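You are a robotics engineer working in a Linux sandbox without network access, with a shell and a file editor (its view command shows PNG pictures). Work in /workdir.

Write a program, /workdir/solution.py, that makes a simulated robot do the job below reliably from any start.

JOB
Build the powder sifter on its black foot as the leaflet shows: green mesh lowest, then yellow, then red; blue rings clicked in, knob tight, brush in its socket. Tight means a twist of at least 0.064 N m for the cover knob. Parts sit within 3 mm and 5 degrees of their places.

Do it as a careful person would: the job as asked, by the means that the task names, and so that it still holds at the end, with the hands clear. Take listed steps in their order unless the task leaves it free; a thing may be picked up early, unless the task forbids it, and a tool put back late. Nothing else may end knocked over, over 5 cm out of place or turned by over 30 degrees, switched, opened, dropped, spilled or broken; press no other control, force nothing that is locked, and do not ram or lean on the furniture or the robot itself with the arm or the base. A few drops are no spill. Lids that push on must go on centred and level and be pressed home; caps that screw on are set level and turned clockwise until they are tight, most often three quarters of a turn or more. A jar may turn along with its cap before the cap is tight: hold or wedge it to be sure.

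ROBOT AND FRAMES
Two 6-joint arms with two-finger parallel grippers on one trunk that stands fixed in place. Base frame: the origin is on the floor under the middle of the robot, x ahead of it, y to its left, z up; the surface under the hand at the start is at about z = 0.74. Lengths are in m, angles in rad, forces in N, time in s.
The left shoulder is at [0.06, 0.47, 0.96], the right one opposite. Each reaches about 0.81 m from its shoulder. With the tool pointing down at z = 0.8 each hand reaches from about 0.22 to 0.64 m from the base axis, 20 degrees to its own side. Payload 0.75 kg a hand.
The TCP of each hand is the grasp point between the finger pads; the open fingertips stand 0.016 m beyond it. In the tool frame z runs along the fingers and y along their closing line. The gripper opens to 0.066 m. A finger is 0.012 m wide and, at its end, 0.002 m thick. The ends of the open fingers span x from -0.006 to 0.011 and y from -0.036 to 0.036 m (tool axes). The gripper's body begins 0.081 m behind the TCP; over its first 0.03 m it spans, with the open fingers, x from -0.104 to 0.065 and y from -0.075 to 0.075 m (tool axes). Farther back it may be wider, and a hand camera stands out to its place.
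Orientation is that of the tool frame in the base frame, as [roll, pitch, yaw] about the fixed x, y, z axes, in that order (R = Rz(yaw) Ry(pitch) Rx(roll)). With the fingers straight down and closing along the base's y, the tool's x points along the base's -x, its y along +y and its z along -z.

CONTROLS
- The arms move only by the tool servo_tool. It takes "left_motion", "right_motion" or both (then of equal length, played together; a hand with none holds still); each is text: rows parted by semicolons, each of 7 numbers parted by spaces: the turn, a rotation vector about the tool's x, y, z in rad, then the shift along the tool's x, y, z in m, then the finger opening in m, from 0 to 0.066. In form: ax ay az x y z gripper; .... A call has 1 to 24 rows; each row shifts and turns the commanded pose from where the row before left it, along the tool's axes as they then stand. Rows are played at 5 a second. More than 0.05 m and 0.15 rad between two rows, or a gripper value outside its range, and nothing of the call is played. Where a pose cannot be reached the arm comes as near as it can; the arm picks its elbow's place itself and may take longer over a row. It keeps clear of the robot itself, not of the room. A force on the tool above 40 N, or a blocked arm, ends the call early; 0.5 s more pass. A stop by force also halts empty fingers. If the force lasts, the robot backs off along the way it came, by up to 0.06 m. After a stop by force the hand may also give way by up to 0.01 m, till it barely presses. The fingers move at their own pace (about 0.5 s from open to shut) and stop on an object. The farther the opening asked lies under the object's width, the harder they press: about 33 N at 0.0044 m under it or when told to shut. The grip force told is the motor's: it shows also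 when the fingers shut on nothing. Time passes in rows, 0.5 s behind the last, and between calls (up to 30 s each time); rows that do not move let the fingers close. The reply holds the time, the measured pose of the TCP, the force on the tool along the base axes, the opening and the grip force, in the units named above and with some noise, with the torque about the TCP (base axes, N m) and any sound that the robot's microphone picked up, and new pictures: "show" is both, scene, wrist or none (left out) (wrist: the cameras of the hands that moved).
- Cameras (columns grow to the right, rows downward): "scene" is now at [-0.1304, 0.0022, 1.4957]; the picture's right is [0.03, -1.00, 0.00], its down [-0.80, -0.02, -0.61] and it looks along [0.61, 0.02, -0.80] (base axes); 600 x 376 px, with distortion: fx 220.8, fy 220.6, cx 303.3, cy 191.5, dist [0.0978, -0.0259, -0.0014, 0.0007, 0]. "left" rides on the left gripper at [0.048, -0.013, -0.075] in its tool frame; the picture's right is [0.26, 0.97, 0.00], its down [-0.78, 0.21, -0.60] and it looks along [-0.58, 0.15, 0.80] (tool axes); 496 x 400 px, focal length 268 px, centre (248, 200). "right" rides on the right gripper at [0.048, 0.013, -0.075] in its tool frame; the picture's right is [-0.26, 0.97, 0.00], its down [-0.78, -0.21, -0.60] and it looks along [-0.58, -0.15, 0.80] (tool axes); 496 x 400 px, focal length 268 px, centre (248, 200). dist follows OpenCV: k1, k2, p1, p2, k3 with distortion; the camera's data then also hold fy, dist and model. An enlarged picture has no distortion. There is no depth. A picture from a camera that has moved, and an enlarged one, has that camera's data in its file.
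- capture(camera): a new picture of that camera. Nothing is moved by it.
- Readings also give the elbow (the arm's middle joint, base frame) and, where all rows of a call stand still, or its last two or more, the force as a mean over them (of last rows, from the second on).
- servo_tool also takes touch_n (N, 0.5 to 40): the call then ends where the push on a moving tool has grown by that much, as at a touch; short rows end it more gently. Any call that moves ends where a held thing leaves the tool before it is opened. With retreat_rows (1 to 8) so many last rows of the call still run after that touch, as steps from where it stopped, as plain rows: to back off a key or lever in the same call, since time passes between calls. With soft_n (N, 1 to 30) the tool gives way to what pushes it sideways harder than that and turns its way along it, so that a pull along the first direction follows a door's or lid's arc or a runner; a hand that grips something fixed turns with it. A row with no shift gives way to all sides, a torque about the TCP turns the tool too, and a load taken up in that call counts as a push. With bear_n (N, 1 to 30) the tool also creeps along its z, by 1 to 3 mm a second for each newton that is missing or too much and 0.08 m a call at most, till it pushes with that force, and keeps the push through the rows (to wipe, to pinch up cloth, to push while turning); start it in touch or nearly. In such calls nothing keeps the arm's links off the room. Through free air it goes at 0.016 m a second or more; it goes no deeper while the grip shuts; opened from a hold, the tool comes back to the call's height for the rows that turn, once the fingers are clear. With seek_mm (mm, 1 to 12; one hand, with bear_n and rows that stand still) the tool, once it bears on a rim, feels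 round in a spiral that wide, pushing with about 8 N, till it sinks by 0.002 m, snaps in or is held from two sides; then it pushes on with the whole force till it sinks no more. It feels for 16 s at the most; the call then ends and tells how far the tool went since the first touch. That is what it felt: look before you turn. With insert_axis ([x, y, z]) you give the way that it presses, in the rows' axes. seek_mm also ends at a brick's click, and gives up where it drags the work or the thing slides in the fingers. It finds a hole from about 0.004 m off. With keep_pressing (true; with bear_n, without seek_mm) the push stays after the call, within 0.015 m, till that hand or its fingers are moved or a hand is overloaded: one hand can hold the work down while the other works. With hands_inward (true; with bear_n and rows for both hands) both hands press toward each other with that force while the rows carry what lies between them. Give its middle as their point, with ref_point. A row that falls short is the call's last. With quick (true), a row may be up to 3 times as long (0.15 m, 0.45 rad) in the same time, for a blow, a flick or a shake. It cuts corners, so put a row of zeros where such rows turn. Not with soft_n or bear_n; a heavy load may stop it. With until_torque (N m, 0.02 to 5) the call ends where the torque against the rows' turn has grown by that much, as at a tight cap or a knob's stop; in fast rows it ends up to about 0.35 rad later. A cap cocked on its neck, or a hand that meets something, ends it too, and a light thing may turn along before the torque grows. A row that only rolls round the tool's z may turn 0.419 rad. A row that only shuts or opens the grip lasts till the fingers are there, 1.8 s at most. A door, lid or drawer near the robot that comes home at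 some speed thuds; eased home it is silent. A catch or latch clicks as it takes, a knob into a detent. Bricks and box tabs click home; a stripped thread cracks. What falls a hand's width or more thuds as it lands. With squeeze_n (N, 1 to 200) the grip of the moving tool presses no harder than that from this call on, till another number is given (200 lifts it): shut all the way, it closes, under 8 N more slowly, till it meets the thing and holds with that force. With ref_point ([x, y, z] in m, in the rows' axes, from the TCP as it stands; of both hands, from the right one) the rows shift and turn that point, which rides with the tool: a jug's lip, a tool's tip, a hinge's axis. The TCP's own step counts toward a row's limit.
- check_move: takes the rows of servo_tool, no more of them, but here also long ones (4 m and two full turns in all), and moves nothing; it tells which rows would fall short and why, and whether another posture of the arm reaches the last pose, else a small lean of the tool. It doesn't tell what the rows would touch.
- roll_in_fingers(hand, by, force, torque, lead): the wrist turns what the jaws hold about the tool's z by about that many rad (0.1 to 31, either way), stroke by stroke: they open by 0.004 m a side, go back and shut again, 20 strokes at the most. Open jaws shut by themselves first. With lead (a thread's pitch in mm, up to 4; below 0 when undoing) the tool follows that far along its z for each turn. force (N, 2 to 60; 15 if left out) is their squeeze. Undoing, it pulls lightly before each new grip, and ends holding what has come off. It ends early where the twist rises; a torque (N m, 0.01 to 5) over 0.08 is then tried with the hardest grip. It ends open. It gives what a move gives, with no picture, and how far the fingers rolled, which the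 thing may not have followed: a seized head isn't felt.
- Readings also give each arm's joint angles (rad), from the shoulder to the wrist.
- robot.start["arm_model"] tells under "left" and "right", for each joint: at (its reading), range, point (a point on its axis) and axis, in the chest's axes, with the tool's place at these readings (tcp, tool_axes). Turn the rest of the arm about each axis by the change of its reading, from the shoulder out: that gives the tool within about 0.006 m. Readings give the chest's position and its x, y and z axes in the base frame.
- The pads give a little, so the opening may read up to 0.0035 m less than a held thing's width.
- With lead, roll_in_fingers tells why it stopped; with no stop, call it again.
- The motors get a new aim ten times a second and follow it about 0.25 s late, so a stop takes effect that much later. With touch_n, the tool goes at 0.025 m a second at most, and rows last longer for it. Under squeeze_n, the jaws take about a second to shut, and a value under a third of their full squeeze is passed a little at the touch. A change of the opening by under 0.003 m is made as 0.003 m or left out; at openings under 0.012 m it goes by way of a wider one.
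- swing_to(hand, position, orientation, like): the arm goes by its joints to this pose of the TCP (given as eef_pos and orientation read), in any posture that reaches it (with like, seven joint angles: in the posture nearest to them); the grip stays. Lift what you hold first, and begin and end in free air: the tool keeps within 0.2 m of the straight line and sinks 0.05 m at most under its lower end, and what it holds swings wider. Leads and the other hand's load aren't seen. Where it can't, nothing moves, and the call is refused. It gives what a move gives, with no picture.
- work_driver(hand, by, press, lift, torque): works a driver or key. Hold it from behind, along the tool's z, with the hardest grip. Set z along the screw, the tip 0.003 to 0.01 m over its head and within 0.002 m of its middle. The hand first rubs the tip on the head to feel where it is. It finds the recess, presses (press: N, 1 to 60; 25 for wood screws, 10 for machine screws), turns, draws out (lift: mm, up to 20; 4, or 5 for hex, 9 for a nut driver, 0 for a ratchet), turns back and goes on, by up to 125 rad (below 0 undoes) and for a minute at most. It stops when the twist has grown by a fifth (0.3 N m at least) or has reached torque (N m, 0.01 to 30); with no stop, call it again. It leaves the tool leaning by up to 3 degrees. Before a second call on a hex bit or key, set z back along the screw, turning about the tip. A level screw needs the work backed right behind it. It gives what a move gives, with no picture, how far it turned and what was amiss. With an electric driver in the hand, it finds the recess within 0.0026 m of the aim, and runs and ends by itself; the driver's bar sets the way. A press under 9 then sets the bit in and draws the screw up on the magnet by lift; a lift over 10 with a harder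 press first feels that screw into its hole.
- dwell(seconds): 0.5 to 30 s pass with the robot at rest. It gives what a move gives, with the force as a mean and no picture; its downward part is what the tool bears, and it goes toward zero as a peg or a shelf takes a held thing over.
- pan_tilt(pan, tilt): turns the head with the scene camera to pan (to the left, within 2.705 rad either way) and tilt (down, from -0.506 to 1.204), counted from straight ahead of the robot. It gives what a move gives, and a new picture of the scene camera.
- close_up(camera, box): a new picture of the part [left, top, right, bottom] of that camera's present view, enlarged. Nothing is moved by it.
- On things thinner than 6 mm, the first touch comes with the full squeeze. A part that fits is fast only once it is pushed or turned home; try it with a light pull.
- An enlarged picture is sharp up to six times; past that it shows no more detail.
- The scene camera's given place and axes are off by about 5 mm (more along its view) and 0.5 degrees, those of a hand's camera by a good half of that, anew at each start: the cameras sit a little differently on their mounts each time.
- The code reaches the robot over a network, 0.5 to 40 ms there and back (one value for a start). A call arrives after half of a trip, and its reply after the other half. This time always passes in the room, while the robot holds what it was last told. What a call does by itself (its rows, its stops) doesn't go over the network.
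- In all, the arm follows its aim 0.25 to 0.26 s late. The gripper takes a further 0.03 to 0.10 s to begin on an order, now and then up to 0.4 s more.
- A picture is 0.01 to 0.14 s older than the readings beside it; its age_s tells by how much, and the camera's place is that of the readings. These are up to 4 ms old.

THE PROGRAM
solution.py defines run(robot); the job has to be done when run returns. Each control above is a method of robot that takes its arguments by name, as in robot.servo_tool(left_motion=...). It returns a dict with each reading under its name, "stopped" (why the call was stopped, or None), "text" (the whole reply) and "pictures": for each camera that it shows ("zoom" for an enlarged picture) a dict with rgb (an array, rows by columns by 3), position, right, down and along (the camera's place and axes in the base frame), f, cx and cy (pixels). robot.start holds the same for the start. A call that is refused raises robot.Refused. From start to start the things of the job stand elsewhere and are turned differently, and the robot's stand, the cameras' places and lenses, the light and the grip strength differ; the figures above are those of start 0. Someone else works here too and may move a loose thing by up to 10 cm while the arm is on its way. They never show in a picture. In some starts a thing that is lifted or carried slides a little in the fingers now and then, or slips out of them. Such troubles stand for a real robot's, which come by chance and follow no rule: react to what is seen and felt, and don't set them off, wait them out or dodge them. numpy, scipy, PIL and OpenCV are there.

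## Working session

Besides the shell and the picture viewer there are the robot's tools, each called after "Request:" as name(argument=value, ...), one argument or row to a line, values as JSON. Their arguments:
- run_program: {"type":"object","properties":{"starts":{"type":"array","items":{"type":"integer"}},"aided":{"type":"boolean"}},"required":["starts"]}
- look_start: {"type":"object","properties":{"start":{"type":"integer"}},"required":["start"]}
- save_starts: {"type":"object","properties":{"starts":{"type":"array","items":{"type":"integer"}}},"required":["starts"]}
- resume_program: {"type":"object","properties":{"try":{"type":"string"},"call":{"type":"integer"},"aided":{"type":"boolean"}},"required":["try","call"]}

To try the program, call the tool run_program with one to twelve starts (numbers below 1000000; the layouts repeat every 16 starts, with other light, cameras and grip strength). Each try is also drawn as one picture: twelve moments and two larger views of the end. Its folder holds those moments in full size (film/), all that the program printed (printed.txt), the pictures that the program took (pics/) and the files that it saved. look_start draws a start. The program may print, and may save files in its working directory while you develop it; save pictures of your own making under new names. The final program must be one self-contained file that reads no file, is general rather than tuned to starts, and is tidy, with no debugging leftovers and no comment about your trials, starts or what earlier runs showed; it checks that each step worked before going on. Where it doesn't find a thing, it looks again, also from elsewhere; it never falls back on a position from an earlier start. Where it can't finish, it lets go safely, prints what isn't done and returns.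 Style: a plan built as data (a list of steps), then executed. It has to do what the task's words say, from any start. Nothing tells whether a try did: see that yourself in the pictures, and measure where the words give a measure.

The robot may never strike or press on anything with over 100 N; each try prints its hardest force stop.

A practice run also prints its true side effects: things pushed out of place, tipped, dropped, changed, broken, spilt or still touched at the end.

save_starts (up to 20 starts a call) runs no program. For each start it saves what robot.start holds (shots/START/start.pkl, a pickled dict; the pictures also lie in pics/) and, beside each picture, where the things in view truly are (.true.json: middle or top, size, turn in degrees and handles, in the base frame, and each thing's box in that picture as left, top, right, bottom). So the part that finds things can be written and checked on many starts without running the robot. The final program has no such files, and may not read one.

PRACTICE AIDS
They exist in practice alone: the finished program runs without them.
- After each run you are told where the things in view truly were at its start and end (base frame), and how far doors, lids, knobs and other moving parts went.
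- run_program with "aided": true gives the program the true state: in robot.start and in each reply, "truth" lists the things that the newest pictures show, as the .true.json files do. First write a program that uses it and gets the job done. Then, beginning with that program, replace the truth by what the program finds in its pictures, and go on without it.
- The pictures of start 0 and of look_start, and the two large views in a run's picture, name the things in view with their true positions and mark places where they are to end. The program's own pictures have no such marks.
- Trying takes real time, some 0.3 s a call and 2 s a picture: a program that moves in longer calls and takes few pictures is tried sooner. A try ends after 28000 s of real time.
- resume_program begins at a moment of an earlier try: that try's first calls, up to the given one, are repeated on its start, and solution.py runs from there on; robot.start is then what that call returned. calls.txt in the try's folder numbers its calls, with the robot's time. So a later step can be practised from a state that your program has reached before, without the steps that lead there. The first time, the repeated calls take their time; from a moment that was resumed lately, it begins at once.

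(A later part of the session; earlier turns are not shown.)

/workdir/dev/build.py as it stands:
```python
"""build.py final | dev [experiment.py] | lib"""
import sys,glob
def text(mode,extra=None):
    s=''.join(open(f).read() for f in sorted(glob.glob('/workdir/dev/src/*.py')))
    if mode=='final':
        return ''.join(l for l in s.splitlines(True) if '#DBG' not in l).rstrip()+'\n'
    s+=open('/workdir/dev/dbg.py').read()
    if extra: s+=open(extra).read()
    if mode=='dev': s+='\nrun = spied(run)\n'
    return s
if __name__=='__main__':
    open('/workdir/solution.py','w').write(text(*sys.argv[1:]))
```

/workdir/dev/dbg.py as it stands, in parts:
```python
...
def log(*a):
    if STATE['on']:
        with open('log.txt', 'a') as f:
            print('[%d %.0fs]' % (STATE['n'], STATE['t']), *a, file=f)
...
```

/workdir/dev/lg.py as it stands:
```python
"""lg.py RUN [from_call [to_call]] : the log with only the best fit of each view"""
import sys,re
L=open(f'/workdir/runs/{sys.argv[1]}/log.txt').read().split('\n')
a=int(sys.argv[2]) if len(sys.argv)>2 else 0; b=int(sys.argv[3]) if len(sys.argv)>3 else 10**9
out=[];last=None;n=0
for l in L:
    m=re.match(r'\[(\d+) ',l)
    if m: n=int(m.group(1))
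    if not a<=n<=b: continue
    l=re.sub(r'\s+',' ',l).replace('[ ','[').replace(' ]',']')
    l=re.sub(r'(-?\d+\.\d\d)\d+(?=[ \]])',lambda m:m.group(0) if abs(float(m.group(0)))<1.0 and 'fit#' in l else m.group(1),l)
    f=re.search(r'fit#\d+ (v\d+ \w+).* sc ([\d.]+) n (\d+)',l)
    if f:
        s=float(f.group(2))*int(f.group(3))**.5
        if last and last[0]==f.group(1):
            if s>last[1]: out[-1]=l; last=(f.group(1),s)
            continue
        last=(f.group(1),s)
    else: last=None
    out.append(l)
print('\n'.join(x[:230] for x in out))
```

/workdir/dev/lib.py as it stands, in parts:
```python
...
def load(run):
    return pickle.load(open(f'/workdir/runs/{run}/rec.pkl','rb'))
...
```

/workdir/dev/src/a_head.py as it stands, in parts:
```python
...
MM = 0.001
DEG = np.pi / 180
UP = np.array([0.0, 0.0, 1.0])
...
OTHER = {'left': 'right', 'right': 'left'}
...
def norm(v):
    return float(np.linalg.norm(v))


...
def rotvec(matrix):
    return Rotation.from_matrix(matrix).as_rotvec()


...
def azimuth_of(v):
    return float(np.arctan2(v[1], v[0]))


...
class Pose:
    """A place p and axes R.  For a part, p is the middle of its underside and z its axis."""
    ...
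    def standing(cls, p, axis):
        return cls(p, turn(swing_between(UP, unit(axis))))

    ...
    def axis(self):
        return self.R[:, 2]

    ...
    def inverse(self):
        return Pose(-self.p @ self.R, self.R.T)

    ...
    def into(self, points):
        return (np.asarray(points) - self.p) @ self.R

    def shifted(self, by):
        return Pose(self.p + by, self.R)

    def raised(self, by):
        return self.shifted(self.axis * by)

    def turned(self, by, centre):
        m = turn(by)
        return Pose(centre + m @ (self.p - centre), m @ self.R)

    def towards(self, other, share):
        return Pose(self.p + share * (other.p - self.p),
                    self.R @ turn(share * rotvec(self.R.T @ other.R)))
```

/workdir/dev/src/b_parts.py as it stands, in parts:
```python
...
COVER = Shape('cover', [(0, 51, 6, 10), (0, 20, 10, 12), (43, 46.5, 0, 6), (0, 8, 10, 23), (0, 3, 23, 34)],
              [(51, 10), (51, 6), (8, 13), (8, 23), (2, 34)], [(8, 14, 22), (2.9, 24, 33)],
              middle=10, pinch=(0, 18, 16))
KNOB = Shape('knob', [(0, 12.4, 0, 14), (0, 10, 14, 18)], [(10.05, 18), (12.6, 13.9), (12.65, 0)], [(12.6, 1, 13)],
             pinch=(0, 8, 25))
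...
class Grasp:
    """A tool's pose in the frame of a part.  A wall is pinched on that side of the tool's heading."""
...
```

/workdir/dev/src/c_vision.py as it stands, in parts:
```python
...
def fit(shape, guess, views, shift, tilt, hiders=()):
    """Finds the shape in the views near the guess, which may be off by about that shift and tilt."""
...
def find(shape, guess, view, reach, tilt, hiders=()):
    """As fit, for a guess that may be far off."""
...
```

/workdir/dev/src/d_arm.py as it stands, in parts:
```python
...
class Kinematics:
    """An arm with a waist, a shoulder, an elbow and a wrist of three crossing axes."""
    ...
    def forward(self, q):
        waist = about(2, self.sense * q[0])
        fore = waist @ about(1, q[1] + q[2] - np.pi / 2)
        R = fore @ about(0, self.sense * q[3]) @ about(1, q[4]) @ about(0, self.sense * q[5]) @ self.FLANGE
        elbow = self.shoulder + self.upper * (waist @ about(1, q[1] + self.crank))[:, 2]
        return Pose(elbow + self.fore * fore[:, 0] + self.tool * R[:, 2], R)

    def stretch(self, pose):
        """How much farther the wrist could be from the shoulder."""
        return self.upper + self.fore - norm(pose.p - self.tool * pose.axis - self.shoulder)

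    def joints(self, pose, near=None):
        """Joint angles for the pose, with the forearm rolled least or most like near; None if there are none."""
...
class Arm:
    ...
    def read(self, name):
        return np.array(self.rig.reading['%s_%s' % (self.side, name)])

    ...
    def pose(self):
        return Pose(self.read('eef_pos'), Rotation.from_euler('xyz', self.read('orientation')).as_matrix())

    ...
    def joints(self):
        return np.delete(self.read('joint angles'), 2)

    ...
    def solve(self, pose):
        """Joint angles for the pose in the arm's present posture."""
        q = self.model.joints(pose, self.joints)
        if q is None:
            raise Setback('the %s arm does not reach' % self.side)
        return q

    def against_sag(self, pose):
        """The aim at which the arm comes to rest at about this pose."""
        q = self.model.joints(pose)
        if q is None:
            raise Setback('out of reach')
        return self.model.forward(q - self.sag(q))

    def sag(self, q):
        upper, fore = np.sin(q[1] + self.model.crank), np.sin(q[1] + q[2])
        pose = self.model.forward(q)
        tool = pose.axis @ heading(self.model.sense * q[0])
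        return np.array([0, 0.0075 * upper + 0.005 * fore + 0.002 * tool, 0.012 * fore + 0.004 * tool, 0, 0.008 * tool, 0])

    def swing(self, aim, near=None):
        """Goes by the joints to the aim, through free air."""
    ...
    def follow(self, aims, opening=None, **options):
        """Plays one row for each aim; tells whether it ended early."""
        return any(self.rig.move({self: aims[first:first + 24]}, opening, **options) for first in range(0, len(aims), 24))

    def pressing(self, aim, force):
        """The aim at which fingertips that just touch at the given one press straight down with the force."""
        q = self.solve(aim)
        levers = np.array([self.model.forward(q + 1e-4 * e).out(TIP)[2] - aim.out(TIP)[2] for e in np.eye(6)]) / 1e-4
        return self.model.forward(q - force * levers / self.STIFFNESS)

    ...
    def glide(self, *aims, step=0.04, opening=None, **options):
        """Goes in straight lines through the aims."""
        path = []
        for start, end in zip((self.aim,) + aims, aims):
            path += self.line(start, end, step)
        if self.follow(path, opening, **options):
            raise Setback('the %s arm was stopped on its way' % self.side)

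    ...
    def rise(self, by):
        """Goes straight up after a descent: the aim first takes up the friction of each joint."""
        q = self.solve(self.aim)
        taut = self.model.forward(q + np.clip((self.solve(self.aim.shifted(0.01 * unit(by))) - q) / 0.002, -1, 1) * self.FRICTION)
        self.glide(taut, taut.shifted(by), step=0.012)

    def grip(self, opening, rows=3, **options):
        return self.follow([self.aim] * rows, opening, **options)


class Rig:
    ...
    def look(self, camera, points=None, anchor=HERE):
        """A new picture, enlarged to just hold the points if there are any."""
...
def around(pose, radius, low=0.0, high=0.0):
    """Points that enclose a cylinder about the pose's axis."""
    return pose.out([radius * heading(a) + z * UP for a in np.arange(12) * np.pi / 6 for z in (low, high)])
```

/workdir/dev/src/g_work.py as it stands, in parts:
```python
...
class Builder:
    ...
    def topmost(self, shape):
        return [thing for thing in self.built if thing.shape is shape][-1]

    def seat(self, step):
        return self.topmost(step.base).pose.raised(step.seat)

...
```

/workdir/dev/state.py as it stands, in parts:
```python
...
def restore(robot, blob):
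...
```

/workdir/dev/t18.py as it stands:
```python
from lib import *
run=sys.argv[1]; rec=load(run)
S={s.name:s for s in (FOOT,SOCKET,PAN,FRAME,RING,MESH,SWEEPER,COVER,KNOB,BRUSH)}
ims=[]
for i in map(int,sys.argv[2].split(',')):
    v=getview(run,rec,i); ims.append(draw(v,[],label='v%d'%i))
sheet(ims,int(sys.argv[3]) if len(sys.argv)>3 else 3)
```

```bash
cd /workdir/dev
cat truthy.py; cat > t22.py <<'E'
from lib import *
st=pickle.load(open('/workdir/runs/017_start8/state15.pkl','rb')); print(st['call'],[(n,p[0]) for n,p,c in st['built']][:3])
print(pickle.load(open('/workdir/runs/017_start6/state15.pkl','rb'))['call'])
M={s:Kinematics(st['model'][s],np.array([0,0,.96])) for s in OTHER}
for X,Y in [(.55,-.11),(.55,-.01),(.6,-.11),(.6,-.01),(.65,-.01)]:
    m=M['right']; seat=Pose([X-.059,Y,.953]); rad=azimuth_of(seat.p-m.shoulder)
    print(X,Y,'D %.3f'%norm((seat.p-m.shoulder)[:2]))
    for lean in (22,30,36,42,48,54,60):
        ok=[];qs=[]
        for phi in range(-80,81,5):
            T=seat*Grasp(KNOB,rad+phi*DEG,lean*DEG,0).tool; q=m.joints(T)
            if q is not None and m.stretch(T)>0.015: ok.append(phi); qs.append(q)
        if ok: qs=np.array(qs); print('  lean',lean,ok[0],ok[-1],'q5 min %.2f'%abs(qs[:,4]).min(),'q range',np.ptp(qs,axis=0).round(2),'max step',abs(np.diff(qs,axis=0)).max(0).round(2) if len(ok)>1 else '')
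E
python t22.py
```

```text
NAMES = {'pan': PAN, 'frame': FRAME, 'mesh': MESH, 'ring': RING, 'sweeper': SWEEPER, 'cover knob': KNOB, 'sifter cover': COVER, 'brush': BRUSH}
def truth_things(truth):
    out = []
    for o in truth:
        shape = [s for k, s in NAMES.items() if k in o['name']][0]
        p = np.array(o['centre']); axis = UP
        if o['tilt'] > 3: axis = UP * np.cos(o['tilt'] * DEG) + np.array([0, np.sign(p[1]), 0]) * np.sin(o['tilt'] * DEG)
        out.append(Thing(shape, Pose.standing(p - axis * shape.height / 2, axis), o['name'].split()[0] if shape is MESH else None))
    return out
def truth_start(b, truth):
    b.loose = truth_things(truth)
    X, Y = [t for t in b.loose if t.shape is BRUSH][0].pose.p[:2] - [0, .391]
    foot = Pose([X - .057, Y, BOARD])
    b.built = [Thing(FOOT, foot), Thing(SOCKET, foot.shifted([-.081, 0, .0144]))]
737 [('foot', array([ 0.5893, -0.0106,  0.752 ])), ('socket', array([ 0.5084, -0.0068,  0.7664])), ('pan', array([ 0.5893, -0.0106,  0.7664]))]
635
0.55 -0.11 D 0.562
  lean 22 -80 80 q5 min 1.06 q range [0.27 0.33 0.57 0.77 0.61 2.99] max step [0.01 0.04 0.08 0.04 0.07 0.11]
  lean 30 -80 80 q5 min 0.82 q range [0.37 0.41 0.69 1.05 0.81 3.1 ] max step [0.02 0.05 0.1  0.07 0.08 0.14]
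  lean 36 -80 80 q5 min 0.65 q range [0.44 0.46 0.78 1.26 0.97 3.19] max step [0.02 0.06 0.11 0.11 0.09 0.18]
  lean 42 -80 80 q5 min 0.47 q range [0.5  0.5  0.85 1.5  1.14 3.28] max step [0.03 0.06 0.12 0.17 0.1  0.24]
  lean 48 -80 80 q5 min 0.30 q range [0.56 0.54 0.92 1.8  1.31 3.37] max step [0.03 0.07 0.13 0.29 0.1  0.36]
  lean 54 -80 80 q5 min 0.12 q range [0.61 0.57 0.98 2.26 1.49 3.46] max step [0.04 0.07 0.13 0.68 0.1  0.75]
  lean 60 -80 80 q5 min 0.06 q range [0.66 0.6  1.03 3.07 1.95 3.59] max step [0.04 0.07 0.14 3.05 0.76 3.12]
0.55 -0.01 D 0.630
  lean 22 -10 10 q5 min 1.30 q range [0.05 0.01 0.02 0.15 0.02 0.41] max step [0.01 0.01 0.01 0.04 0.01 0.1 ]
  lean 30 -40 40 q5 min 1.00 q range [0.24 0.15 0.28 0.78 0.29 1.72] max step [0.02 0.04 0.07 0.06 0.07 0.12]
  lean 36 -50 50 q5 min 0.80 q range [0.34 0.25 0.46 1.1  0.52 2.2 ] max step [0.02 0.06 0.1  0.09 0.09 0.15]
  lean 42 -55 55 q5 min 0.61 q range [0.41 0.32 0.57 1.38 0.71 2.5 ] max step [0.02 0.07 0.12 0.13 0.1  0.19]
  lean 48 -60 60 q5 min 0.42 q range [0.48 0.41 0.73 1.63 0.94 2.74] max step [0.03 0.08 0.15 0.21 0.12 0.26]
  lean 54 -60 60 q5 min 0.24 q range [0.53 0.41 0.73 1.94 1.08 2.94] max step [0.03 0.08 0.14 0.38 0.12 0.44]
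  lean 60 -65 65 q5 min 0.06 q range [0.58 0.51 0.92 2.51 1.36 3.17] max step [0.04 0.09 0.18 1.03 0.12 1.09]
0.6 -0.11 D 0.601
  lean 22 -50 50 q5 min 1.17 q range [0.21 0.17 0.31 0.64 0.31 1.95] max step [0.01 0.04 0.07 0.04 0.06 0.11]
  lean 30 -60 60 q5 min 0.91 q range [0.32 0.29 0.51 0.98 0.56 2.43] max step [0.02 0.05 0.1  0.07 0.08 0.13]
  lean 36 -65 65 q5 min 0.72 q range [0.4  0.37 0.65 1.22 0.76 2.69] max step [0.02 0.06 0.12 0.1  0.1  0.16]
  lean 42 -65 65 q5 min 0.54 q range [0.46 0.39 0.67 1.45 0.88 2.85] max step [0.03 0.06 0.12 0.15 0.1  0.21]
  lean 48 -70 70 q5 min 0.36 q range [0.52 0.49 0.85 1.7  1.14 3.03] max step [0.03 0.08 0.15 0.24 0.11 0.3 ]
  lean 54 -70 70 q5 min 0.18 q range [0.57 0.5  0.89 2.07 1.3  3.18] max step [0.03 0.08 0.15 0.49 0.11 0.55]
  lean 60 -70 70 q5 min 0.00 q range [0.61 0.52 0.91 2.99 1.47 3.37] max step [0.04 0.08 0.15 1.49 0.11 1.56]
0.6 -0.01 D 0.666
  lean 36 -30 30 q5 min 0.92 q range [0.22 0.12 0.22 0.78 0.23 1.41] max step [0.02 0.04 0.08 0.08 0.07 0.13]
  lean 42 -40 40 q5 min 0.71 q range [0.32 0.21 0.39 1.17 0.45 1.95] max step [0.02 0.06 0.11 0.11 0.1  0.17]
  lean 48 -45 45 q5 min 0.51 q range [0.39 0.27 0.48 1.5  0.63 2.31] max step [0.03 0.06 0.12 0.17 0.11 0.22]
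  lean 54 -50 50 q5 min 0.32 q range [0.46 0.34 0.61 1.8  0.86 2.62] max step [0.03 0.08 0.14 0.29 0.12 0.34]
  lean 60 -50 50 q5 min 0.14 q range [0.5  0.33 0.6  2.22 0.99 2.9 ] max step [0.03 0.07 0.13 0.64 0.12 0.69]
0.65 -0.01 D 0.703
  lean 42 -10 10 q5 min 0.86 q range [0.09 0.02 0.03 0.37 0.04 0.56] max step [0.02 0.01 0.03 0.1  0.03 0.14]
  lean 48 -25 25 q5 min 0.63 q range [0.23 0.1  0.19 1.07 0.24 1.51] max step [0.02 0.04 0.07 0.14 0.08 0.19]
  lean 54 -35 35 q5 min 0.43 q range [0.34 0.2  0.37 1.57 0.51 2.12] max step [0.03 0.06 0.11 0.22 0.11 0.27]
  lean 60 -40 40 q5 min 0.23 q range [0.41 0.26 0.48 1.96 0.73 2.52] max step [0.03 0.07 0.14 0.41 0.12 0.45]
```

```bash
cd /workdir/dev; python lg.py 017_start8 690 740 | cut -c1-150 | tail -22; python t18.py 017_start8 309,310,311,312 2
```

```text
[718 838s] gap [-1.92 -0.01 -47.15] tilt [-1.99 -1.43] [-0.3 -0.9 2.6] w 25.1
[720 841s] fit#575 v302 cover p [0.5913 -0.0138 0.9223] d [-0.1 0.8 0.6] ax [0.1 -0.] sc 0.53 n 187 err 0.13 0.17
[721 841s] fit#576 v302 knob p [0.5883 -0.0093 0.9592] d [-0.1 -0. 0.] ax [-0.1 0.] sc 0.44 n 242 err 0.11 0.37
[721 841s] gap [0.95 -1.27 -13.81] tilt [-0.05 0.04] [-2.9 -3. 2.7] w 25.1
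[723 845s] fit#577 v304 cover p [0.5891 -0.01 0.9225] d [0.3 -0.4 -0.] ax [-0.1 -0.] sc 0.52 n 192 err 0.14 0.17
[724 845s] fit#578 v304 knob p [0.5898 -0.0121 0.9619] d [0.2 0.1 -0.1] ax [-0. 0.2] sc 0.45 n 241 err 0.11 0.37
[724 845s] gap [-0.46 1.50 -16.48] tilt [-0.00 0.19] [0.8 1.1 3.9] w 25.1
[726 848s] fit#579 v306 cover p [0.5894 -0.0108 0.9224] d [0.1 -0.2 -0.] ax [0. 0.] sc 0.53 n 191 err 0.14 0.17
[727 848s] fit#580 v306 knob p [0.5881 -0.0098 0.9613] d [-0.2 -0.1 0.1] ax [-0. -0.] sc 0.45 n 241 err 0.11 0.38
[727 848s] gap [1.15 -0.80 -15.92] tilt [-0.01 -0.03] [1.3 -0.4 4.1] w 25.1
[729 852s] fit#581 v308 cover p [0.5897 -0.0112 0.9225] d [-0.1 0.4 0.3] ax [-0. 0.] sc 0.51 n 184 err 0.13 0.17
[730 852s] fit#582 v308 knob p [0.5894 -0.0099 0.9581] d [0.1 -0. -0.] ax [-0.2 -0.1] sc 0.45 n 239 err 0.11 0.37
[730 852s] gap [-0.13 -0.70 -12.73] tilt [-0.15 -0.14] [1.5 -0.2 4.] w 25.1
[732 853s] fit#583 v310 cover p [0.5881 -0.0116 0.9231] d [-0.7 -0.9 1.6] ax [0.4 0.1] sc 0.54 n 174 err 0.12 0.16
[733 853s] fit#584 v310 knob p [0.5898 -0.0106 0.9515] d [-0.9 -0.6 0.2] ax [-0.6 -0.2] sc 0.41 n 238 err 0.12 0.40
[733 853s] gap [-0.50 -0.01 -6.14] tilt [-0.60 -0.18] [2.9 1.2 3.8] w 25.1
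[737 858s] fit#585 v312 knob p [0.5901 -0.0118 0.9504] d [-0.6 1.4 0.8] ax [0.2 0.1] sc 0.48 n 215 err 0.58 0.36
[737 858s] SEATED knob [0.78 -1.26 4.92] [0.17 0.07] 0.48086448325370096
[737 858s] STEP 15 brush
[737 858s] choice 1.335176877775662
[737 858s] plan left lean 41 [0.64 0.37 0.75] True
[740 861s] fit#589 v313 brush p [0.6449 0.3813 0.7539] d [-4.7 6.6 -7.3] ax [1.7 0.7] sc 0.57 n 98 err 1.11 0.56
```

View /workdir/pics/m.png

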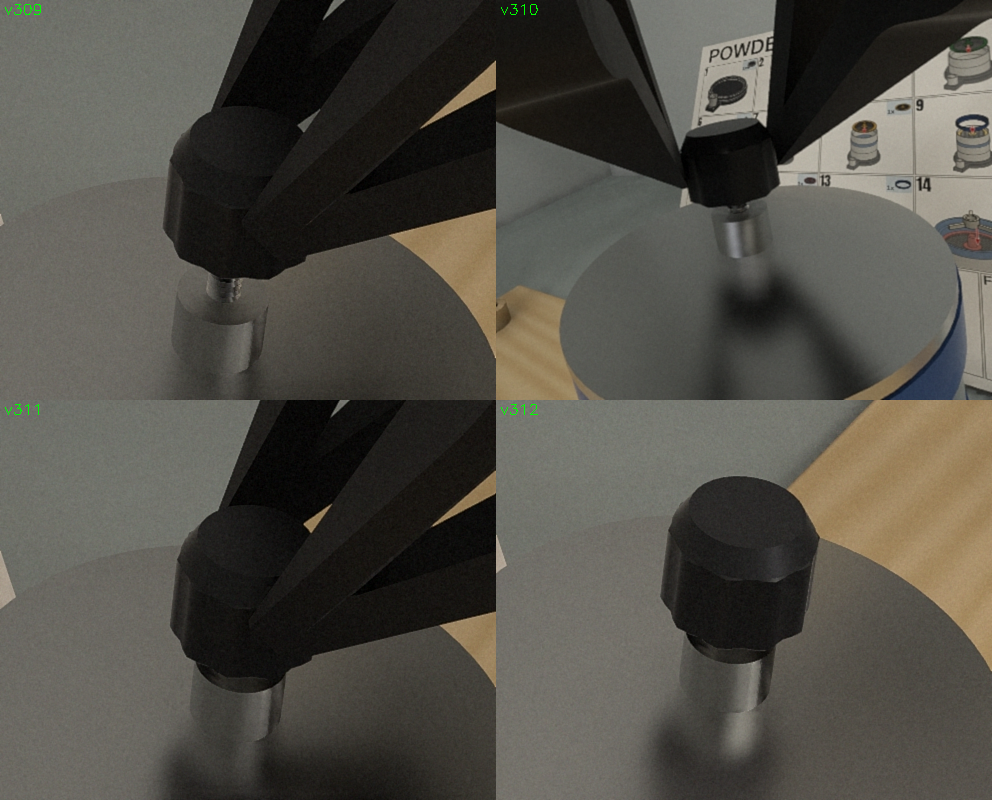

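```bash
cd /workdir/dev; cat > mk.py <<'E'
"""mk.py body.py RUN K : builds a dev solution that resumes from the saved state K of RUN"""
import sys,base64,pickle,subprocess
body,run,k=sys.argv[1:4]
raw=open(f'/workdir/runs/{run}/state{int(k):02d}.pkl','rb').read()
open('x_tmp.py','w').write(open('state.py').read()+'\nBLOB = %r\n'%base64.b64encode(raw)+open(body).read())
subprocess.run(['python','build.py','dev','x_tmp.py'])
print('resume',run,'call',pickle.loads(raw)['call'])
E
cat > x10.py <<'E'
def tr(b, names=('knob', 'cover')):
    for o in b.rig.reading.get('truth') or []:
        if not names or any(n in o['name'] for n in names): log('      T', {k: v for k, v in o.items() if k not in ('box', 'size', 'handles')})
def run(robot):
    b, k = restore(robot, BLOB)
    rig = b.rig
    cover, knob = b.topmost(COVER), b.topmost(KNOB)
    arm = min(b.arms.values(), key=lambda a: norm(a.model.shoulder - knob.pose.p))
    arm = min(b.arms.values(), key=lambda a: a.opening)
    rig.look('scene', around(b.built[0].pose, 0.1, 0, 0.22)); tr(b, ())
    own = b.carriers[arm.side]
    seat = own.anchor.inverse() * knob.pose.raised(0.005); seat = Pose.standing(seat.p, seat.axis)
    radial = azimuth_of(seat.p - arm.model.shoulder)
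    options = []
    for lean in np.arange(24, 58, 3) * DEG:
        for half in np.arange(2, 7):
            az = radial - np.arange(-half, half + 1) * 7 * DEG
            poses = [seat * Grasp(KNOB, a, lean, 0).tool for a in az]
            qs = [arm.model.joints(p) for p in poses]
            if all(q is not None and abs(q[4]) > 0.4 for q in qs) and min(arm.model.stretch(p) for p in poses) > 0.018:
                options.append((half - lean, lean, az))
    _, lean, az = max(options, key=lambda o: o[0])
    log('arm', arm.side, 'lean', lean / DEG, 'az', (az - radial) / DEG)
    grasps = [Grasp(KNOB, a, lean, 0).tool for a in az]
    poses = [seat * g for g in grasps]
    def aims(sense, lift=0.0):
        q = np.array([arm.solve(p.shifted(lift * UP)) for p in poses])
        d = np.tanh(np.gradient(q, axis=0) / 0.008) * sense
        return [arm.model.forward(a - arm.sag(a) + e * arm.FRICTION / 2) for a, e in zip(q, d)]
    N = len(az); mid = N // 2
    arm.grip(0.056, 2)
    arm.swing(arm.against_sag(poses[mid].shifted(0.04 * UP)))
    def see(guess):
        cg = guess.raised(-0.028)
        view = rig.look(arm.side, np.vstack([around(cg, 0.056, 0, 0.012), around(guess, 0.02, 0, 0.024)]))
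        c = find(COVER, cg, view, 0.012, 2 * DEG, [(KNOB, guess)])
        kn = fit(KNOB, c.pose.raised(0.026), [view], np.array([1, 1, 3]) * MM, 0.1 * DEG)
        log('   knob on cover', c.pose.into(kn.pose.p) * 1e3, 'scores %.2f %.2f' % (c.score, kn.score))
        return Pose.standing(kn.pose.p, c.pose.axis)
    K = see(seat); poses = [K * g for g in grasps]
    arm.glide(aims(-1)[mid], step=0.01)
    arm.follow(aims(-1)[mid::-1])
    for rnd in range(2):
        A = aims(1); new = list(poses)
        for i in range(N):
            arm.follow([A[i]])
            K = see(K); W = K * grasps[i]
            dp, dr = W.p - arm.pose.p, rotvec(W.R @ arm.pose.R.T)
            log('station', rnd, i, 'K', K.p * 1e3, K.axis[:2] / DEG, 'miss', dp * 1e3, dr / DEG, 'tq', arm.read('ft_torque'), arm.read('wrist_force'))
            new[i] = poses[i].turned(dr * [1, 1, 0], poses[i].p).shifted(dp)
        poses = new
        arm.follow(aims(-1)[::-1])
    tr(b)
    for stroke in range(12):
        A = aims(1)
        arm.follow(A[:2])
        arm.grip(0.0, 4, squeeze_n=15)
        P = [arm.pressing(a, 8) for a in A]
        w = arm.width
        arm.follow([A[1].towards(P[1], 0.6)] + P[2:])
        log('stroke', stroke, 'w %.1f %.1f' % (w * 1e3, arm.width * 1e3), 'tq', arm.read('ft_torque'), arm.read('wrist_force'), 'lag', (arm.pose.p - (K * grasps[-1]).p) * 1e3, rotvec(arm.pose.R @ (K * grasps[-1]).R.T) / DEG)
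        arm.follow([A[-1]]); arm.grip(0.04, 2)
        K1 = see(K); tr(b)
        dz = K1.p[2] - K.p[2]
        log('   moved', (K1.p - K.p) * 1e3)
        arm.follow(aims(-1)[::-1])
    arm.rise(0.04 * UP)
    rig.look('scene', around(b.built[0].pose, 0.1, 0, 0.22)); tr(b, ())
E
python mk.py x10.py 017_start8 15; (for i in $(seq 1 40); do sleep 30; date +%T; ps -eo pcpu,rss,args --sort=-pcpu | head -4 | cut -c1-120; done > /tmp/cpu.txt 2>&1 &)
```

```text
resume 017_start8 call 737
```

Request:
resume_program(
  try="017_start8",
  call=737,
  aided=true,
)

```text
start 8: the program ran to its end; ended at 1034 s after 138 calls; force stops 0; side effects: none; picture: runs/018_start8/film.png
truly, at the start (base frame, m): sifter pan middle [0.65, 0.125, 0.77], turned -90.0 degrees; sifter frame middle [0.407, 0.057, 0.77], turned -27.0 degrees; green fine mesh middle [0.403, -0.126, 0.763], turned 139.0 degrees; lump sweeper middle [0.53, 0.146, 0.759], turned -48.0 degrees; sifter frame middle [0.411, 0.213, 0.77], turned -173.0 degrees; yellow medium mesh middle [0.451, -0.403, 0.763], turned 0.0 degrees; lump sweeper middle [0.532, 0.306, 0.759], turned 26.0 degrees; sifter frame middle [0.515, 0.451, 0.768], turned 13.0 degrees; red coarse mesh middle [0.391, -0.268, 0.763], turned 168.0 degrees; lump sweeper middle [0.532, -0.182, 0.759], turned 38.0 degrees; sifter cover middle [0.65, 0.253, 0.769], turned -90.0 degrees; sieve brush middle [0.65, 0.381, 0.811], turned -90.0 degrees; blue clamp ring middle [0.65, -0.145, 0.762], turned -90.0 degrees; blue clamp ring middle [0.65, -0.273, 0.762], turned -90.0 degrees; blue clamp ring middle [0.669, -0.434, 0.762], turned -66.0 degrees; cover knob middle [0.564, -0.326, 0.761], turned 56.0 degrees
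truly, at the end (base frame, m): sifter pan middle [0.589, -0.011, 0.784], turned -137.0 degrees; sifter frame middle [0.59, -0.012, 0.814], turned 19.0 degrees; green fine mesh middle [0.589, -0.013, 0.831], turned -143.0 degrees; lump sweeper middle [0.59, -0.021, 0.873], turned -86.0 degrees; sifter frame middle [0.59, -0.012, 0.856], turned -59.0 degrees; lump sweeper middle [0.59, -0.021, 0.915], turned -89.0 degrees; sifter frame middle [0.59, -0.013, 0.898], turned -83.0 degrees; sifter cover middle [0.59, -0.013, 0.938], turned -153.0 degrees; sieve brush middle [0.65, 0.381, 0.811], turned -90.0 degrees; blue clamp ring middle [0.59, -0.013, 0.918], turned -50.0 degrees; blue clamp ring middle [0.59, -0.012, 0.876], turned -4.0 degrees; blue clamp ring middle [0.59, -0.012, 0.834], turned 43.0 degrees; cover knob middle [0.515, -0.052, 0.761], turned -170.0 degrees; sifter foot middle [0.571, -0.01, 0.772], turned 180.0 degrees; sifter parts board middle [0.54, -0.01, 0.757], turned -90.0 degrees; sifter leaflet middle [0.848, 0.013, 0.873], turned -93.0 degrees
```

```bash
cd /workdir/dev; cat /tmp/cpu.txt | head -30; python lg.py 018_start8 | grep -v 'fit#' | cut -c1-220 | sed -n 1,75p
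```

```text
10:10:55
%CPU   RSS COMMAND
 0.2 13348 /process_api --firecracker-init --addr 0.0.0.0:2024 --max-ws-buffer-size 32768 --block-local-connections --lo
 0.2     0 [kdamond.0]
10:11:25
%CPU   RSS COMMAND
 0.2 13348 /process_api --firecracker-init --addr 0.0.0.0:2024 --max-ws-buffer-size 32768 --block-local-connections --lo
 0.2     0 [kdamond.0]
10:11:55
%CPU   RSS COMMAND
 0.2 13348 /process_api --firecracker-init --addr 0.0.0.0:2024 --max-ws-buffer-size 32768 --block-local-connections --lo
 0.2     0 [kdamond.0]
10:12:25
%CPU   RSS COMMAND
 0.2 13348 /process_api --firecracker-init --addr 0.0.0.0:2024 --max-ws-buffer-size 32768 --block-local-connections --lo
 0.2     0 [kdamond.0]
10:12:55
%CPU   RSS COMMAND
 0.2 13804 /process_api --firecracker-init --addr 0.0.0.0:2024 --max-ws-buffer-size 32768 --block-local-connections --lo
10:13:25
%CPU   RSS COMMAND
 0.2 13360 /process_api --firecracker-init --addr 0.0.0.0:2024 --max-ws-buffer-size 32768 --block-local-connections --lo
 0.2     0 [kdamond.0]
[1 0s] T {'name': 'sifter pan', 'centre': [0.589, -0.011, 0.78], 'yaw': -136.0, 'tilt': 0, 'foot_top_z': [0.766, 0.80]}
[1 0s] T {'name': 'sifter frame', 'centre': [0.588, -0.011, 0.81], 'yaw': 21.0, 'tilt': 0, 'foot_top_z': [0.795, 0.83]}
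[1 0s] T {'name': 'green fine mesh', 'centre': [0.588, -0.012, 0.83], 'yaw': -141.0, 'tilt': 0, 'foot_top_z': [0.82, 0.84]}
[1 0s] T {'name': 'lump sweeper', 'centre': [0.589, -0.019, 0.87], 'yaw': -85.0, 'tilt': 0, 'foot_top_z': [0.866, 0.88]}
[1 0s] T {'name': 'sifter frame', 'centre': [0.588, -0.011, 0.85], 'yaw': -58.0, 'tilt': 0, 'foot_top_z': [0.837, 0.87]}
[1 0s] T {'name': 'yellow medium mesh', 'centre': [0.588, -0.011, 0.87], 'yaw': 114.0, 'tilt': 0, 'foot_top_z': [0.862, 0.88]}
[1 0s] T {'name': 'lump sweeper', 'centre': [0.587, -0.019, 0.91], 'yaw': -86.0, 'tilt': 0, 'foot_top_z': [0.908, 0.92]}
[1 0s] T {'name': 'sifter frame', 'centre': [0.587, -0.011, 0.89], 'yaw': -79.0, 'tilt': 0, 'foot_top_z': [0.879, 0.91]}
[1 0s] T {'name': 'red coarse mesh', 'centre': [0.588, -0.011, 0.91], 'yaw': -93.0, 'tilt': 0, 'foot_top_z': [0.904, 0.92]}
[1 0s] T {'name': 'lump sweeper', 'centre': [0.587, -0.004, 0.83], 'yaw': 95.0, 'tilt': 0, 'foot_top_z': [0.824, 0.83]}
[1 0s] T {'name': 'sifter cover', 'centre': [0.586, -0.01, 0.93], 'yaw': -143.0, 'tilt': 0, 'foot_top_z': [0.921, 0.95]}
[1 0s] T {'name': 'sieve brush', 'centre': [0.65, 0.381, 0.81], 'yaw': -90.0, 'tilt': 0, 'foot_top_z': [0.752, 0.87]}
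[1 0s] T {'name': 'blue clamp ring', 'centre': [0.587, -0.011, 0.91], 'yaw': -47.0, 'tilt': 0, 'foot_top_z': [0.909, 0.92]}
[1 0s] T {'name': 'blue clamp ring', 'centre': [0.588, -0.011, 0.87], 'yaw': -2.0, 'tilt': 0, 'foot_top_z': [0.867, 0.88]}
[1 0s] T {'name': 'blue clamp ring', 'centre': [0.588, -0.011, 0.83], 'yaw': 44.0, 'tilt': 0, 'foot_top_z': [0.825, 0.84]}
[1 0s] T {'name': 'cover knob', 'centre': [0.544, -0.03, 0.94], 'yaw': 55.0, 'tilt': 172, 'foot_top_z': [0.929, 0.95]}
[1 0s] arm right lean 51.0 az [35. 28. 21. 14. 7. 0. -7. -14. -21. -28. -35.]
[4 862s] knob on cover [-0.53 1.28 26.43] scores 0.72 0.17
[8 866s] knob on cover [-0.45 -0.58 24.11] scores 0.42 0.13
[8 866s] station 0 0 K [590.88 -19.18 960.22] [2.25 -5.60] miss [2.71 -6.20 10.29] [0.22 -1.15 0.46] tq [0.04 0.1 -0.03] [10.9 6.8 1.7]
[10 867s] knob on cover [0.49 -0.97 19.43] scores 0.39 0.12
[10 867s] station 0 1 K [592.60 -19.71 953.69] [2.34 -5.63] miss [4.58 -7.26 5.63] [0.63 -0.92 0.08] tq [-0.03 0.18 0.13] [16.4 10.4 -0.6]
[11 869s] TEXT servo_tool ['heard: thud']
[12 869s] knob on cover [1.25 -1.88 20.30] scores 0.52 0.14
[12 869s] station 0 2 K [593.45 -21.29 952.64] [2.51 -5.49] miss [6.25 -9.50 8.08] [0.63 -0.80 -0.01] tq [-0.05 0.2 0.17] [17.1 9.6 -2.9]
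[14 870s] knob on cover [-1.30 1.59 25.75] scores 0.48 0.21
[14 870s] station 0 3 K [590.87 -18.95 956.58] [2.58 -5.48] miss [4.20 -7.27 11.61] [0.51 -0.76 -0.11] tq [-0.03 0.27 0.15] [15.6 9.5 -2.2]
[16 871s] knob on cover [-0.61 1.36 31.42] scores 0.48 0.22
[16 871s] station 0 4 K [591.20 -19.75 960.13] [2.74 -5.39] miss [4.36 -8.26 14.37] [0.31 -0.35 0.16] tq [-0.09 0.23 0.07] [13.6 9.6 -2.1]
[18 872s] knob on cover [0.39 0.16 31.98] scores 0.50 0.22
[18 872s] station 0 5 K [591.15 -20.90 958.07] [2.84 -5.41] miss [4.50 -11.36 14.81] [0.11 -0.82 -0.00] tq [-0.1 0.21 0.01] [7.4 5.2 -3.1]
[20 873s] knob on cover [-0.36 0.52 33.58] scores 0.54 0.33
[20 873s] station 0 6 K [589.42 -20.81 957.20] [3.03 -5.30] miss [4.48 -10.99 15.17] [0.03 -0.77 -0.31] tq [0.22 -0.21 0.01] [-3.6 -2.9 -4.1]
[22 874s] knob on cover [-0.09 -1.86 28.57] scores 0.50 0.24
[22 874s] station 0 7 K [587.63 -21.31 949.46] [3.17 -5.26] miss [2.37 -11.58 -2.55] [-0.39 0.16 -0.07] tq [0.22 -0.11 0.07] [-8.3 -9.5 0.2]
[24 875s] knob on cover [-0.24 -1.93 28.56] scores 0.51 0.26
[24 875s] station 0 8 K [586.46 -21.13 947.11] [3.33 -5.13] miss [1.80 -11.39 -4.07] [-0.63 0.31 -0.22] tq [0.2 -0.08 0.05] [-9.9 -10.3 -1.1]
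[26 876s] knob on cover [-0.93 -1.47 29.97] scores 0.57 0.31
[26 876s] station 0 9 K [584.87 -20.04 946.10] [3.42 -5.07] miss [-0.30 -10.20 -4.47] [-0.69 0.47 -0.16] tq [0.19 -0.07 0.09] [-10.8 -11.3 -1.]
[28 877s] knob on cover [-0.64 0.70 30.47] scores 0.52 0.24
[28 877s] station 0 10 K [584.57 -16.77 945.15] [3.42 -4.92] miss [-1.55 -6.25 -4.42] [-0.75 0.61 -0.04] tq [0.23 -0.07 0.15] [-10.4 -14.2 -0.9]
[31 881s] knob on cover [0.57 -0.04 24.22] scores 0.46 0.12
[31 881s] station 1 0 K [592.11 -17.99 960.90] [2.29 -5.61] miss [1.85 0.98 4.38] [0.64 0.34 0.40] tq [-0.01 0.21 0.22] [16.7 9.7 -1.1]
[33 882s] knob on cover [0.47 -0.78 24.05] scores 0.49 0.18
[33 882s] station 1 1 K [593.14 -19.88 959.52] [2.33 -5.54] miss [1.42 -1.00 8.57] [-0.06 0.13 -0.00] tq [0.05 0.15 0.13] [18.4 9.3 -2.1]
[35 883s] knob on cover [-0.34 0.12 24.31] scores 0.51 0.13
[35 883s] station 1 2 K [592.39 -19.13 958.33] [2.41 -5.49] miss [-1.24 3.15 4.17] [-0.21 -0.21 0.01] tq [-0.01 0.14 0.07] [15.9 9.5 -1.6]
[37 884s] knob on cover [1.95 -1.67 26.10] scores 0.53 0.20
[37 884s] station 1 3 K [594.21 -21.15 957.55] [2.56 -5.54] miss [3.74 -2.59 0.17] [-0.18 -0.08 0.05] tq [-0.04 0.16 0.1] [15. 8.4 -1.]
[39 885s] knob on cover [-1.13 1.27 32.24] scores 0.51 0.19
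[39 885s] station 1 4 K [590.24 -18.30 962.19] [2.71 -5.48] miss [-0.00 0.94 1.92] [-0.14 -0.32 -0.05] tq [-0.1 0.2 0.06] [14.7 10.3 -0.3]
[41 886s] knob on cover [-1.10 1.25 29.92] scores 0.53 0.21
[41 886s] station 1 5 K [589.20 -18.11 957.90] [2.78 -5.45] miss [-0.67 3.90 -2.56] [-0.00 0.02 -0.07] tq [-0.12 0.25 0.06] [14.7 10.6 -0.4]
[43 888s] knob on cover [0.12 0.51 25.20] scores 0.58 0.18
[43 888s] station 1 6 K [588.26 -17.09 950.19] [3.03 -5.35] miss [-1.67 3.60 -17.44] [0.08 0.68 -0.02] tq [-0.09 0.11 -0.02] [-3.5 -2.7 1.2]
[45 888s] knob on cover [0.72 -1.09 27.72] scores 0.58 0.19
[45 888s] station 1 7 K [589.08 -20.49 949.97] [3.06 -5.38] miss [0.58 -0.00 -0.66] [-0.20 -0.16 -0.07] tq [0.21 -0.14 0.03] [-7.5 -7.5 -0.6]
[47 890s] knob on cover [0.43 1.17 26.59] scores 0.53 0.22
[47 890s] station 1 8 K [587.56 -18.20 946.59] [3.25 -5.24] miss [0.47 2.78 -0.51] [0.10 -0.14 -0.19] tq [0.2 -0.11 0.09] [-9.8 -11. -0.3]
[49 890s] knob on cover [-0.24 -0.66 23.23] scores 0.50 0.23
[49 890s] station 1 9 K [585.48 -19.02 940.62] [3.41 -5.04] miss [0.59 0.43 -5.25] [0.00 -0.26 -0.40] tq [0.19 -0.04 0.09] [-9.6 -10.7 -0.5]
[51 892s] knob on cover [-0.24 1.47 29.52] scores 0.60 0.27
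[51 892s] station 1 10 K [585.01 -16.22 944.46] [3.48 -4.93] miss [1.20 -0.21 -1.90] [-0.02 -0.24 -0.14] tq [0.19 -0.07 0.16] [-11.7 -12.5 -0.7]
[52 895s] T {'name': 'sifter cover', 'centre': [0.587, -0.011, 0.93], 'yaw': -143.0, 'tilt': 0, 'foot_top_z': [0.921, 0.95]}
[52 895s] T {'name': 'cover knob', 'centre': [0.515, -0.052, 0.76], 'yaw': -170.0, 'tilt': 0, 'foot_top_z': [0.752, 0.77]}
[55 902s] stroke 0 w 4.6 4.6 tq [0.18 -0.09 0.09] [-8.3 -8.6 3.6] lag [-0.90 -3.08 -7.29] [-0.15 1.44 -0.40]
[58 904s] knob on cover [0.45 0.83 25.18] scores 0.58 0.26
[58 904s] T {'name': 'sifter cover', 'centre': [0.589, -0.011, 0.93], 'yaw': -144.0, 'tilt': 0, 'foot_top_z': [0.921, 0.95]}
[58 904s] T {'name': 'cover knob', 'centre': [0.515, -0.052, 0.76], 'yaw': -170.0, 'tilt': 0, 'foot_top_z': [0.752, 0.77]}
[58 904s] moved [3.24 -1.29 -4.34]
[62 913s] stroke 1 w 4.6 4.6 tq [0.13 -0.07 0.13] [-7.4 -9.1 3.6] lag [-0.70 -3.48 -7.69] [-0.31 1.21 -0.51]
[65 915s] knob on cover [0.29 0.76 23.24] scores 0.56 0.27
[65 915s] T {'name': 'sifter cover', 'centre': [0.589, -0.011, 0.93], 'yaw': -144.0, 'tilt': 0, 'foot_top_z': [0.921, 0.95]}
[65 915s] T {'name': 'cover knob', 'centre': [0.515, -0.052, 0.76], 'yaw': -170.0, 'tilt': 0, 'foot_top_z': [0.752, 0.77]}
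[65 915s] moved [3.14 -1.13 -6.35]
```

```bash
cd /workdir/dev; tail -2 ../runs/018_start8/log.txt; grep -A1 -E '^1[01]:' /tmp/cpu.txt | head -0; awk '/^1[01]:/{t=$0} /robot_link/{print t,$1,$2}' /tmp/cpu.txt | awk 'NR%4==0'; ls -la --time-style=full-iso ../runs/018_start8 | head -12; ls -la --time-style=full-iso ../runs/018_start8 | tail -3; python lg.py 018_start8 | grep -v 'fit#' | cut -c1-200 | tail -22
```

```text
[138 1034s]       T {'name': 'cover knob', 'centre': [0.515, -0.052, 0.761], 'yaw': -170.0, 'tilt': 0, 'foot_top_z': [0.752, 0.77]}
[138 1034s] real time 786
10:14:25 0.3 81724
total 12132
drwxr-xr-x  4 agent agent    4096 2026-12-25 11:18:57.103853161 +0000 .
drwxr-xr-x 39 agent agent    4096 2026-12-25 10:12:52.439685938 +0000 ..
-rw-r--r--  1 agent agent   18961 1970-01-01 00:00:00.000000000 +0000 calls.txt
drwxr-xr-x  2 agent agent    4096 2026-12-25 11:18:57.087853160 +0000 film
-rw-r--r--  1 agent agent 1082761 1970-01-01 00:00:00.000000000 +0000 film.png
-rw-r--r--  1 agent agent   32631 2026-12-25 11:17:29.295912271 +0000 log.txt
drwxr-xr-x  2 agent agent    4096 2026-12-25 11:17:29.271288464 +0000 pics
-rw-r--r--  1 agent agent       0 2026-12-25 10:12:53.043459271 +0000 printed.txt
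-rw-r--r--  1 agent agent  647942 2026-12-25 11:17:29.303849457 +0000 rec.pkl
-rw-r--r--  1 agent agent  100370 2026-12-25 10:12:52.445688974 +0000 solution.py
-rw-r--r--  1 agent agent  305868 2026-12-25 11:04:24.271816346 +0000 v000.png
-rw-r--r--  1 agent agent  283922 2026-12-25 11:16:26.180810228 +0000 v034.png
-rw-r--r--  1 agent agent  283886 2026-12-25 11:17:18.559849004 +0000 v035.png
-rw-r--r--  1 agent agent  302191 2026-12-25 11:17:29.291849457 +0000 v036.png
[135 1029s] knob on cover [-0.27 -1.04 25.20] scores 0.56 0.18
[135 1029s] T {'name': 'sifter cover', 'centre': [0.59, -0.013, 0.93], 'yaw': -153.0, 'tilt': 0, 'foot_top_z': [0.921, 0.95]}
[135 1029s] T {'name': 'cover knob', 'centre': [0.515, -0.052, 0.76], 'yaw': -170.0, 'tilt': 0, 'foot_top_z': [0.752, 0.77]}
[135 1029s] moved [3.47 -5.76 -4.44]
[138 1034s] T {'name': 'sifter pan', 'centre': [0.589, -0.011, 0.78], 'yaw': -137.0, 'tilt': 0, 'foot_top_z': [0.766, 0.80]}
[138 1034s] T {'name': 'sifter frame', 'centre': [0.59, -0.012, 0.81], 'yaw': 19.0, 'tilt': 0, 'foot_top_z': [0.795, 0.83]}
[138 1034s] T {'name': 'green fine mesh', 'centre': [0.589, -0.013, 0.83], 'yaw': -143.0, 'tilt': 0, 'foot_top_z': [0.82, 0.84]}
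[138 1034s] T {'name': 'lump sweeper', 'centre': [0.59, -0.021, 0.87], 'yaw': -86.0, 'tilt': 0, 'foot_top_z': [0.866, 0.88]}
[138 1034s] T {'name': 'sifter frame', 'centre': [0.59, -0.012, 0.85], 'yaw': -59.0, 'tilt': 0, 'foot_top_z': [0.837, 0.87]}
[138 1034s] T {'name': 'yellow medium mesh', 'centre': [0.59, -0.013, 0.87], 'yaw': 113.0, 'tilt': 0, 'foot_top_z': [0.862, 0.88]}
[138 1034s] T {'name': 'lump sweeper', 'centre': [0.59, -0.021, 0.91], 'yaw': -89.0, 'tilt': 0, 'foot_top_z': [0.908, 0.92]}
[138 1034s] T {'name': 'sifter frame', 'centre': [0.59, -0.013, 0.89], 'yaw': -83.0, 'tilt': 0, 'foot_top_z': [0.879, 0.91]}
[138 1034s] T {'name': 'red coarse mesh', 'centre': [0.59, -0.013, 0.91], 'yaw': -96.0, 'tilt': 0, 'foot_top_z': [0.904, 0.92]}
[138 1034s] T {'name': 'lump sweeper', 'centre': [0.589, -0.005, 0.83], 'yaw': 94.0, 'tilt': 0, 'foot_top_z': [0.824, 0.83]}
[138 1034s] T {'name': 'sifter cover', 'centre': [0.59, -0.013, 0.93], 'yaw': -153.0, 'tilt': 0, 'foot_top_z': [0.921, 0.95]}
[138 1034s] T {'name': 'sieve brush', 'centre': [0.65, 0.381, 0.81], 'yaw': -90.0, 'tilt': 0, 'foot_top_z': [0.752, 0.87]}
[138 1034s] T {'name': 'blue clamp ring', 'centre': [0.59, -0.013, 0.91], 'yaw': -50.0, 'tilt': 0, 'foot_top_z': [0.909, 0.92]}
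[138 1034s] T {'name': 'blue clamp ring', 'centre': [0.59, -0.012, 0.87], 'yaw': -4.0, 'tilt': 0, 'foot_top_z': [0.867, 0.88]}
[138 1034s] T {'name': 'blue clamp ring', 'centre': [0.59, -0.012, 0.83], 'yaw': 43.0, 'tilt': 0, 'foot_top_z': [0.825, 0.84]}
[138 1034s] T {'name': 'cover knob', 'centre': [0.515, -0.052, 0.76], 'yaw': -170.0, 'tilt': 0, 'foot_top_z': [0.752, 0.77]}
[138 1034s] real time 786
```

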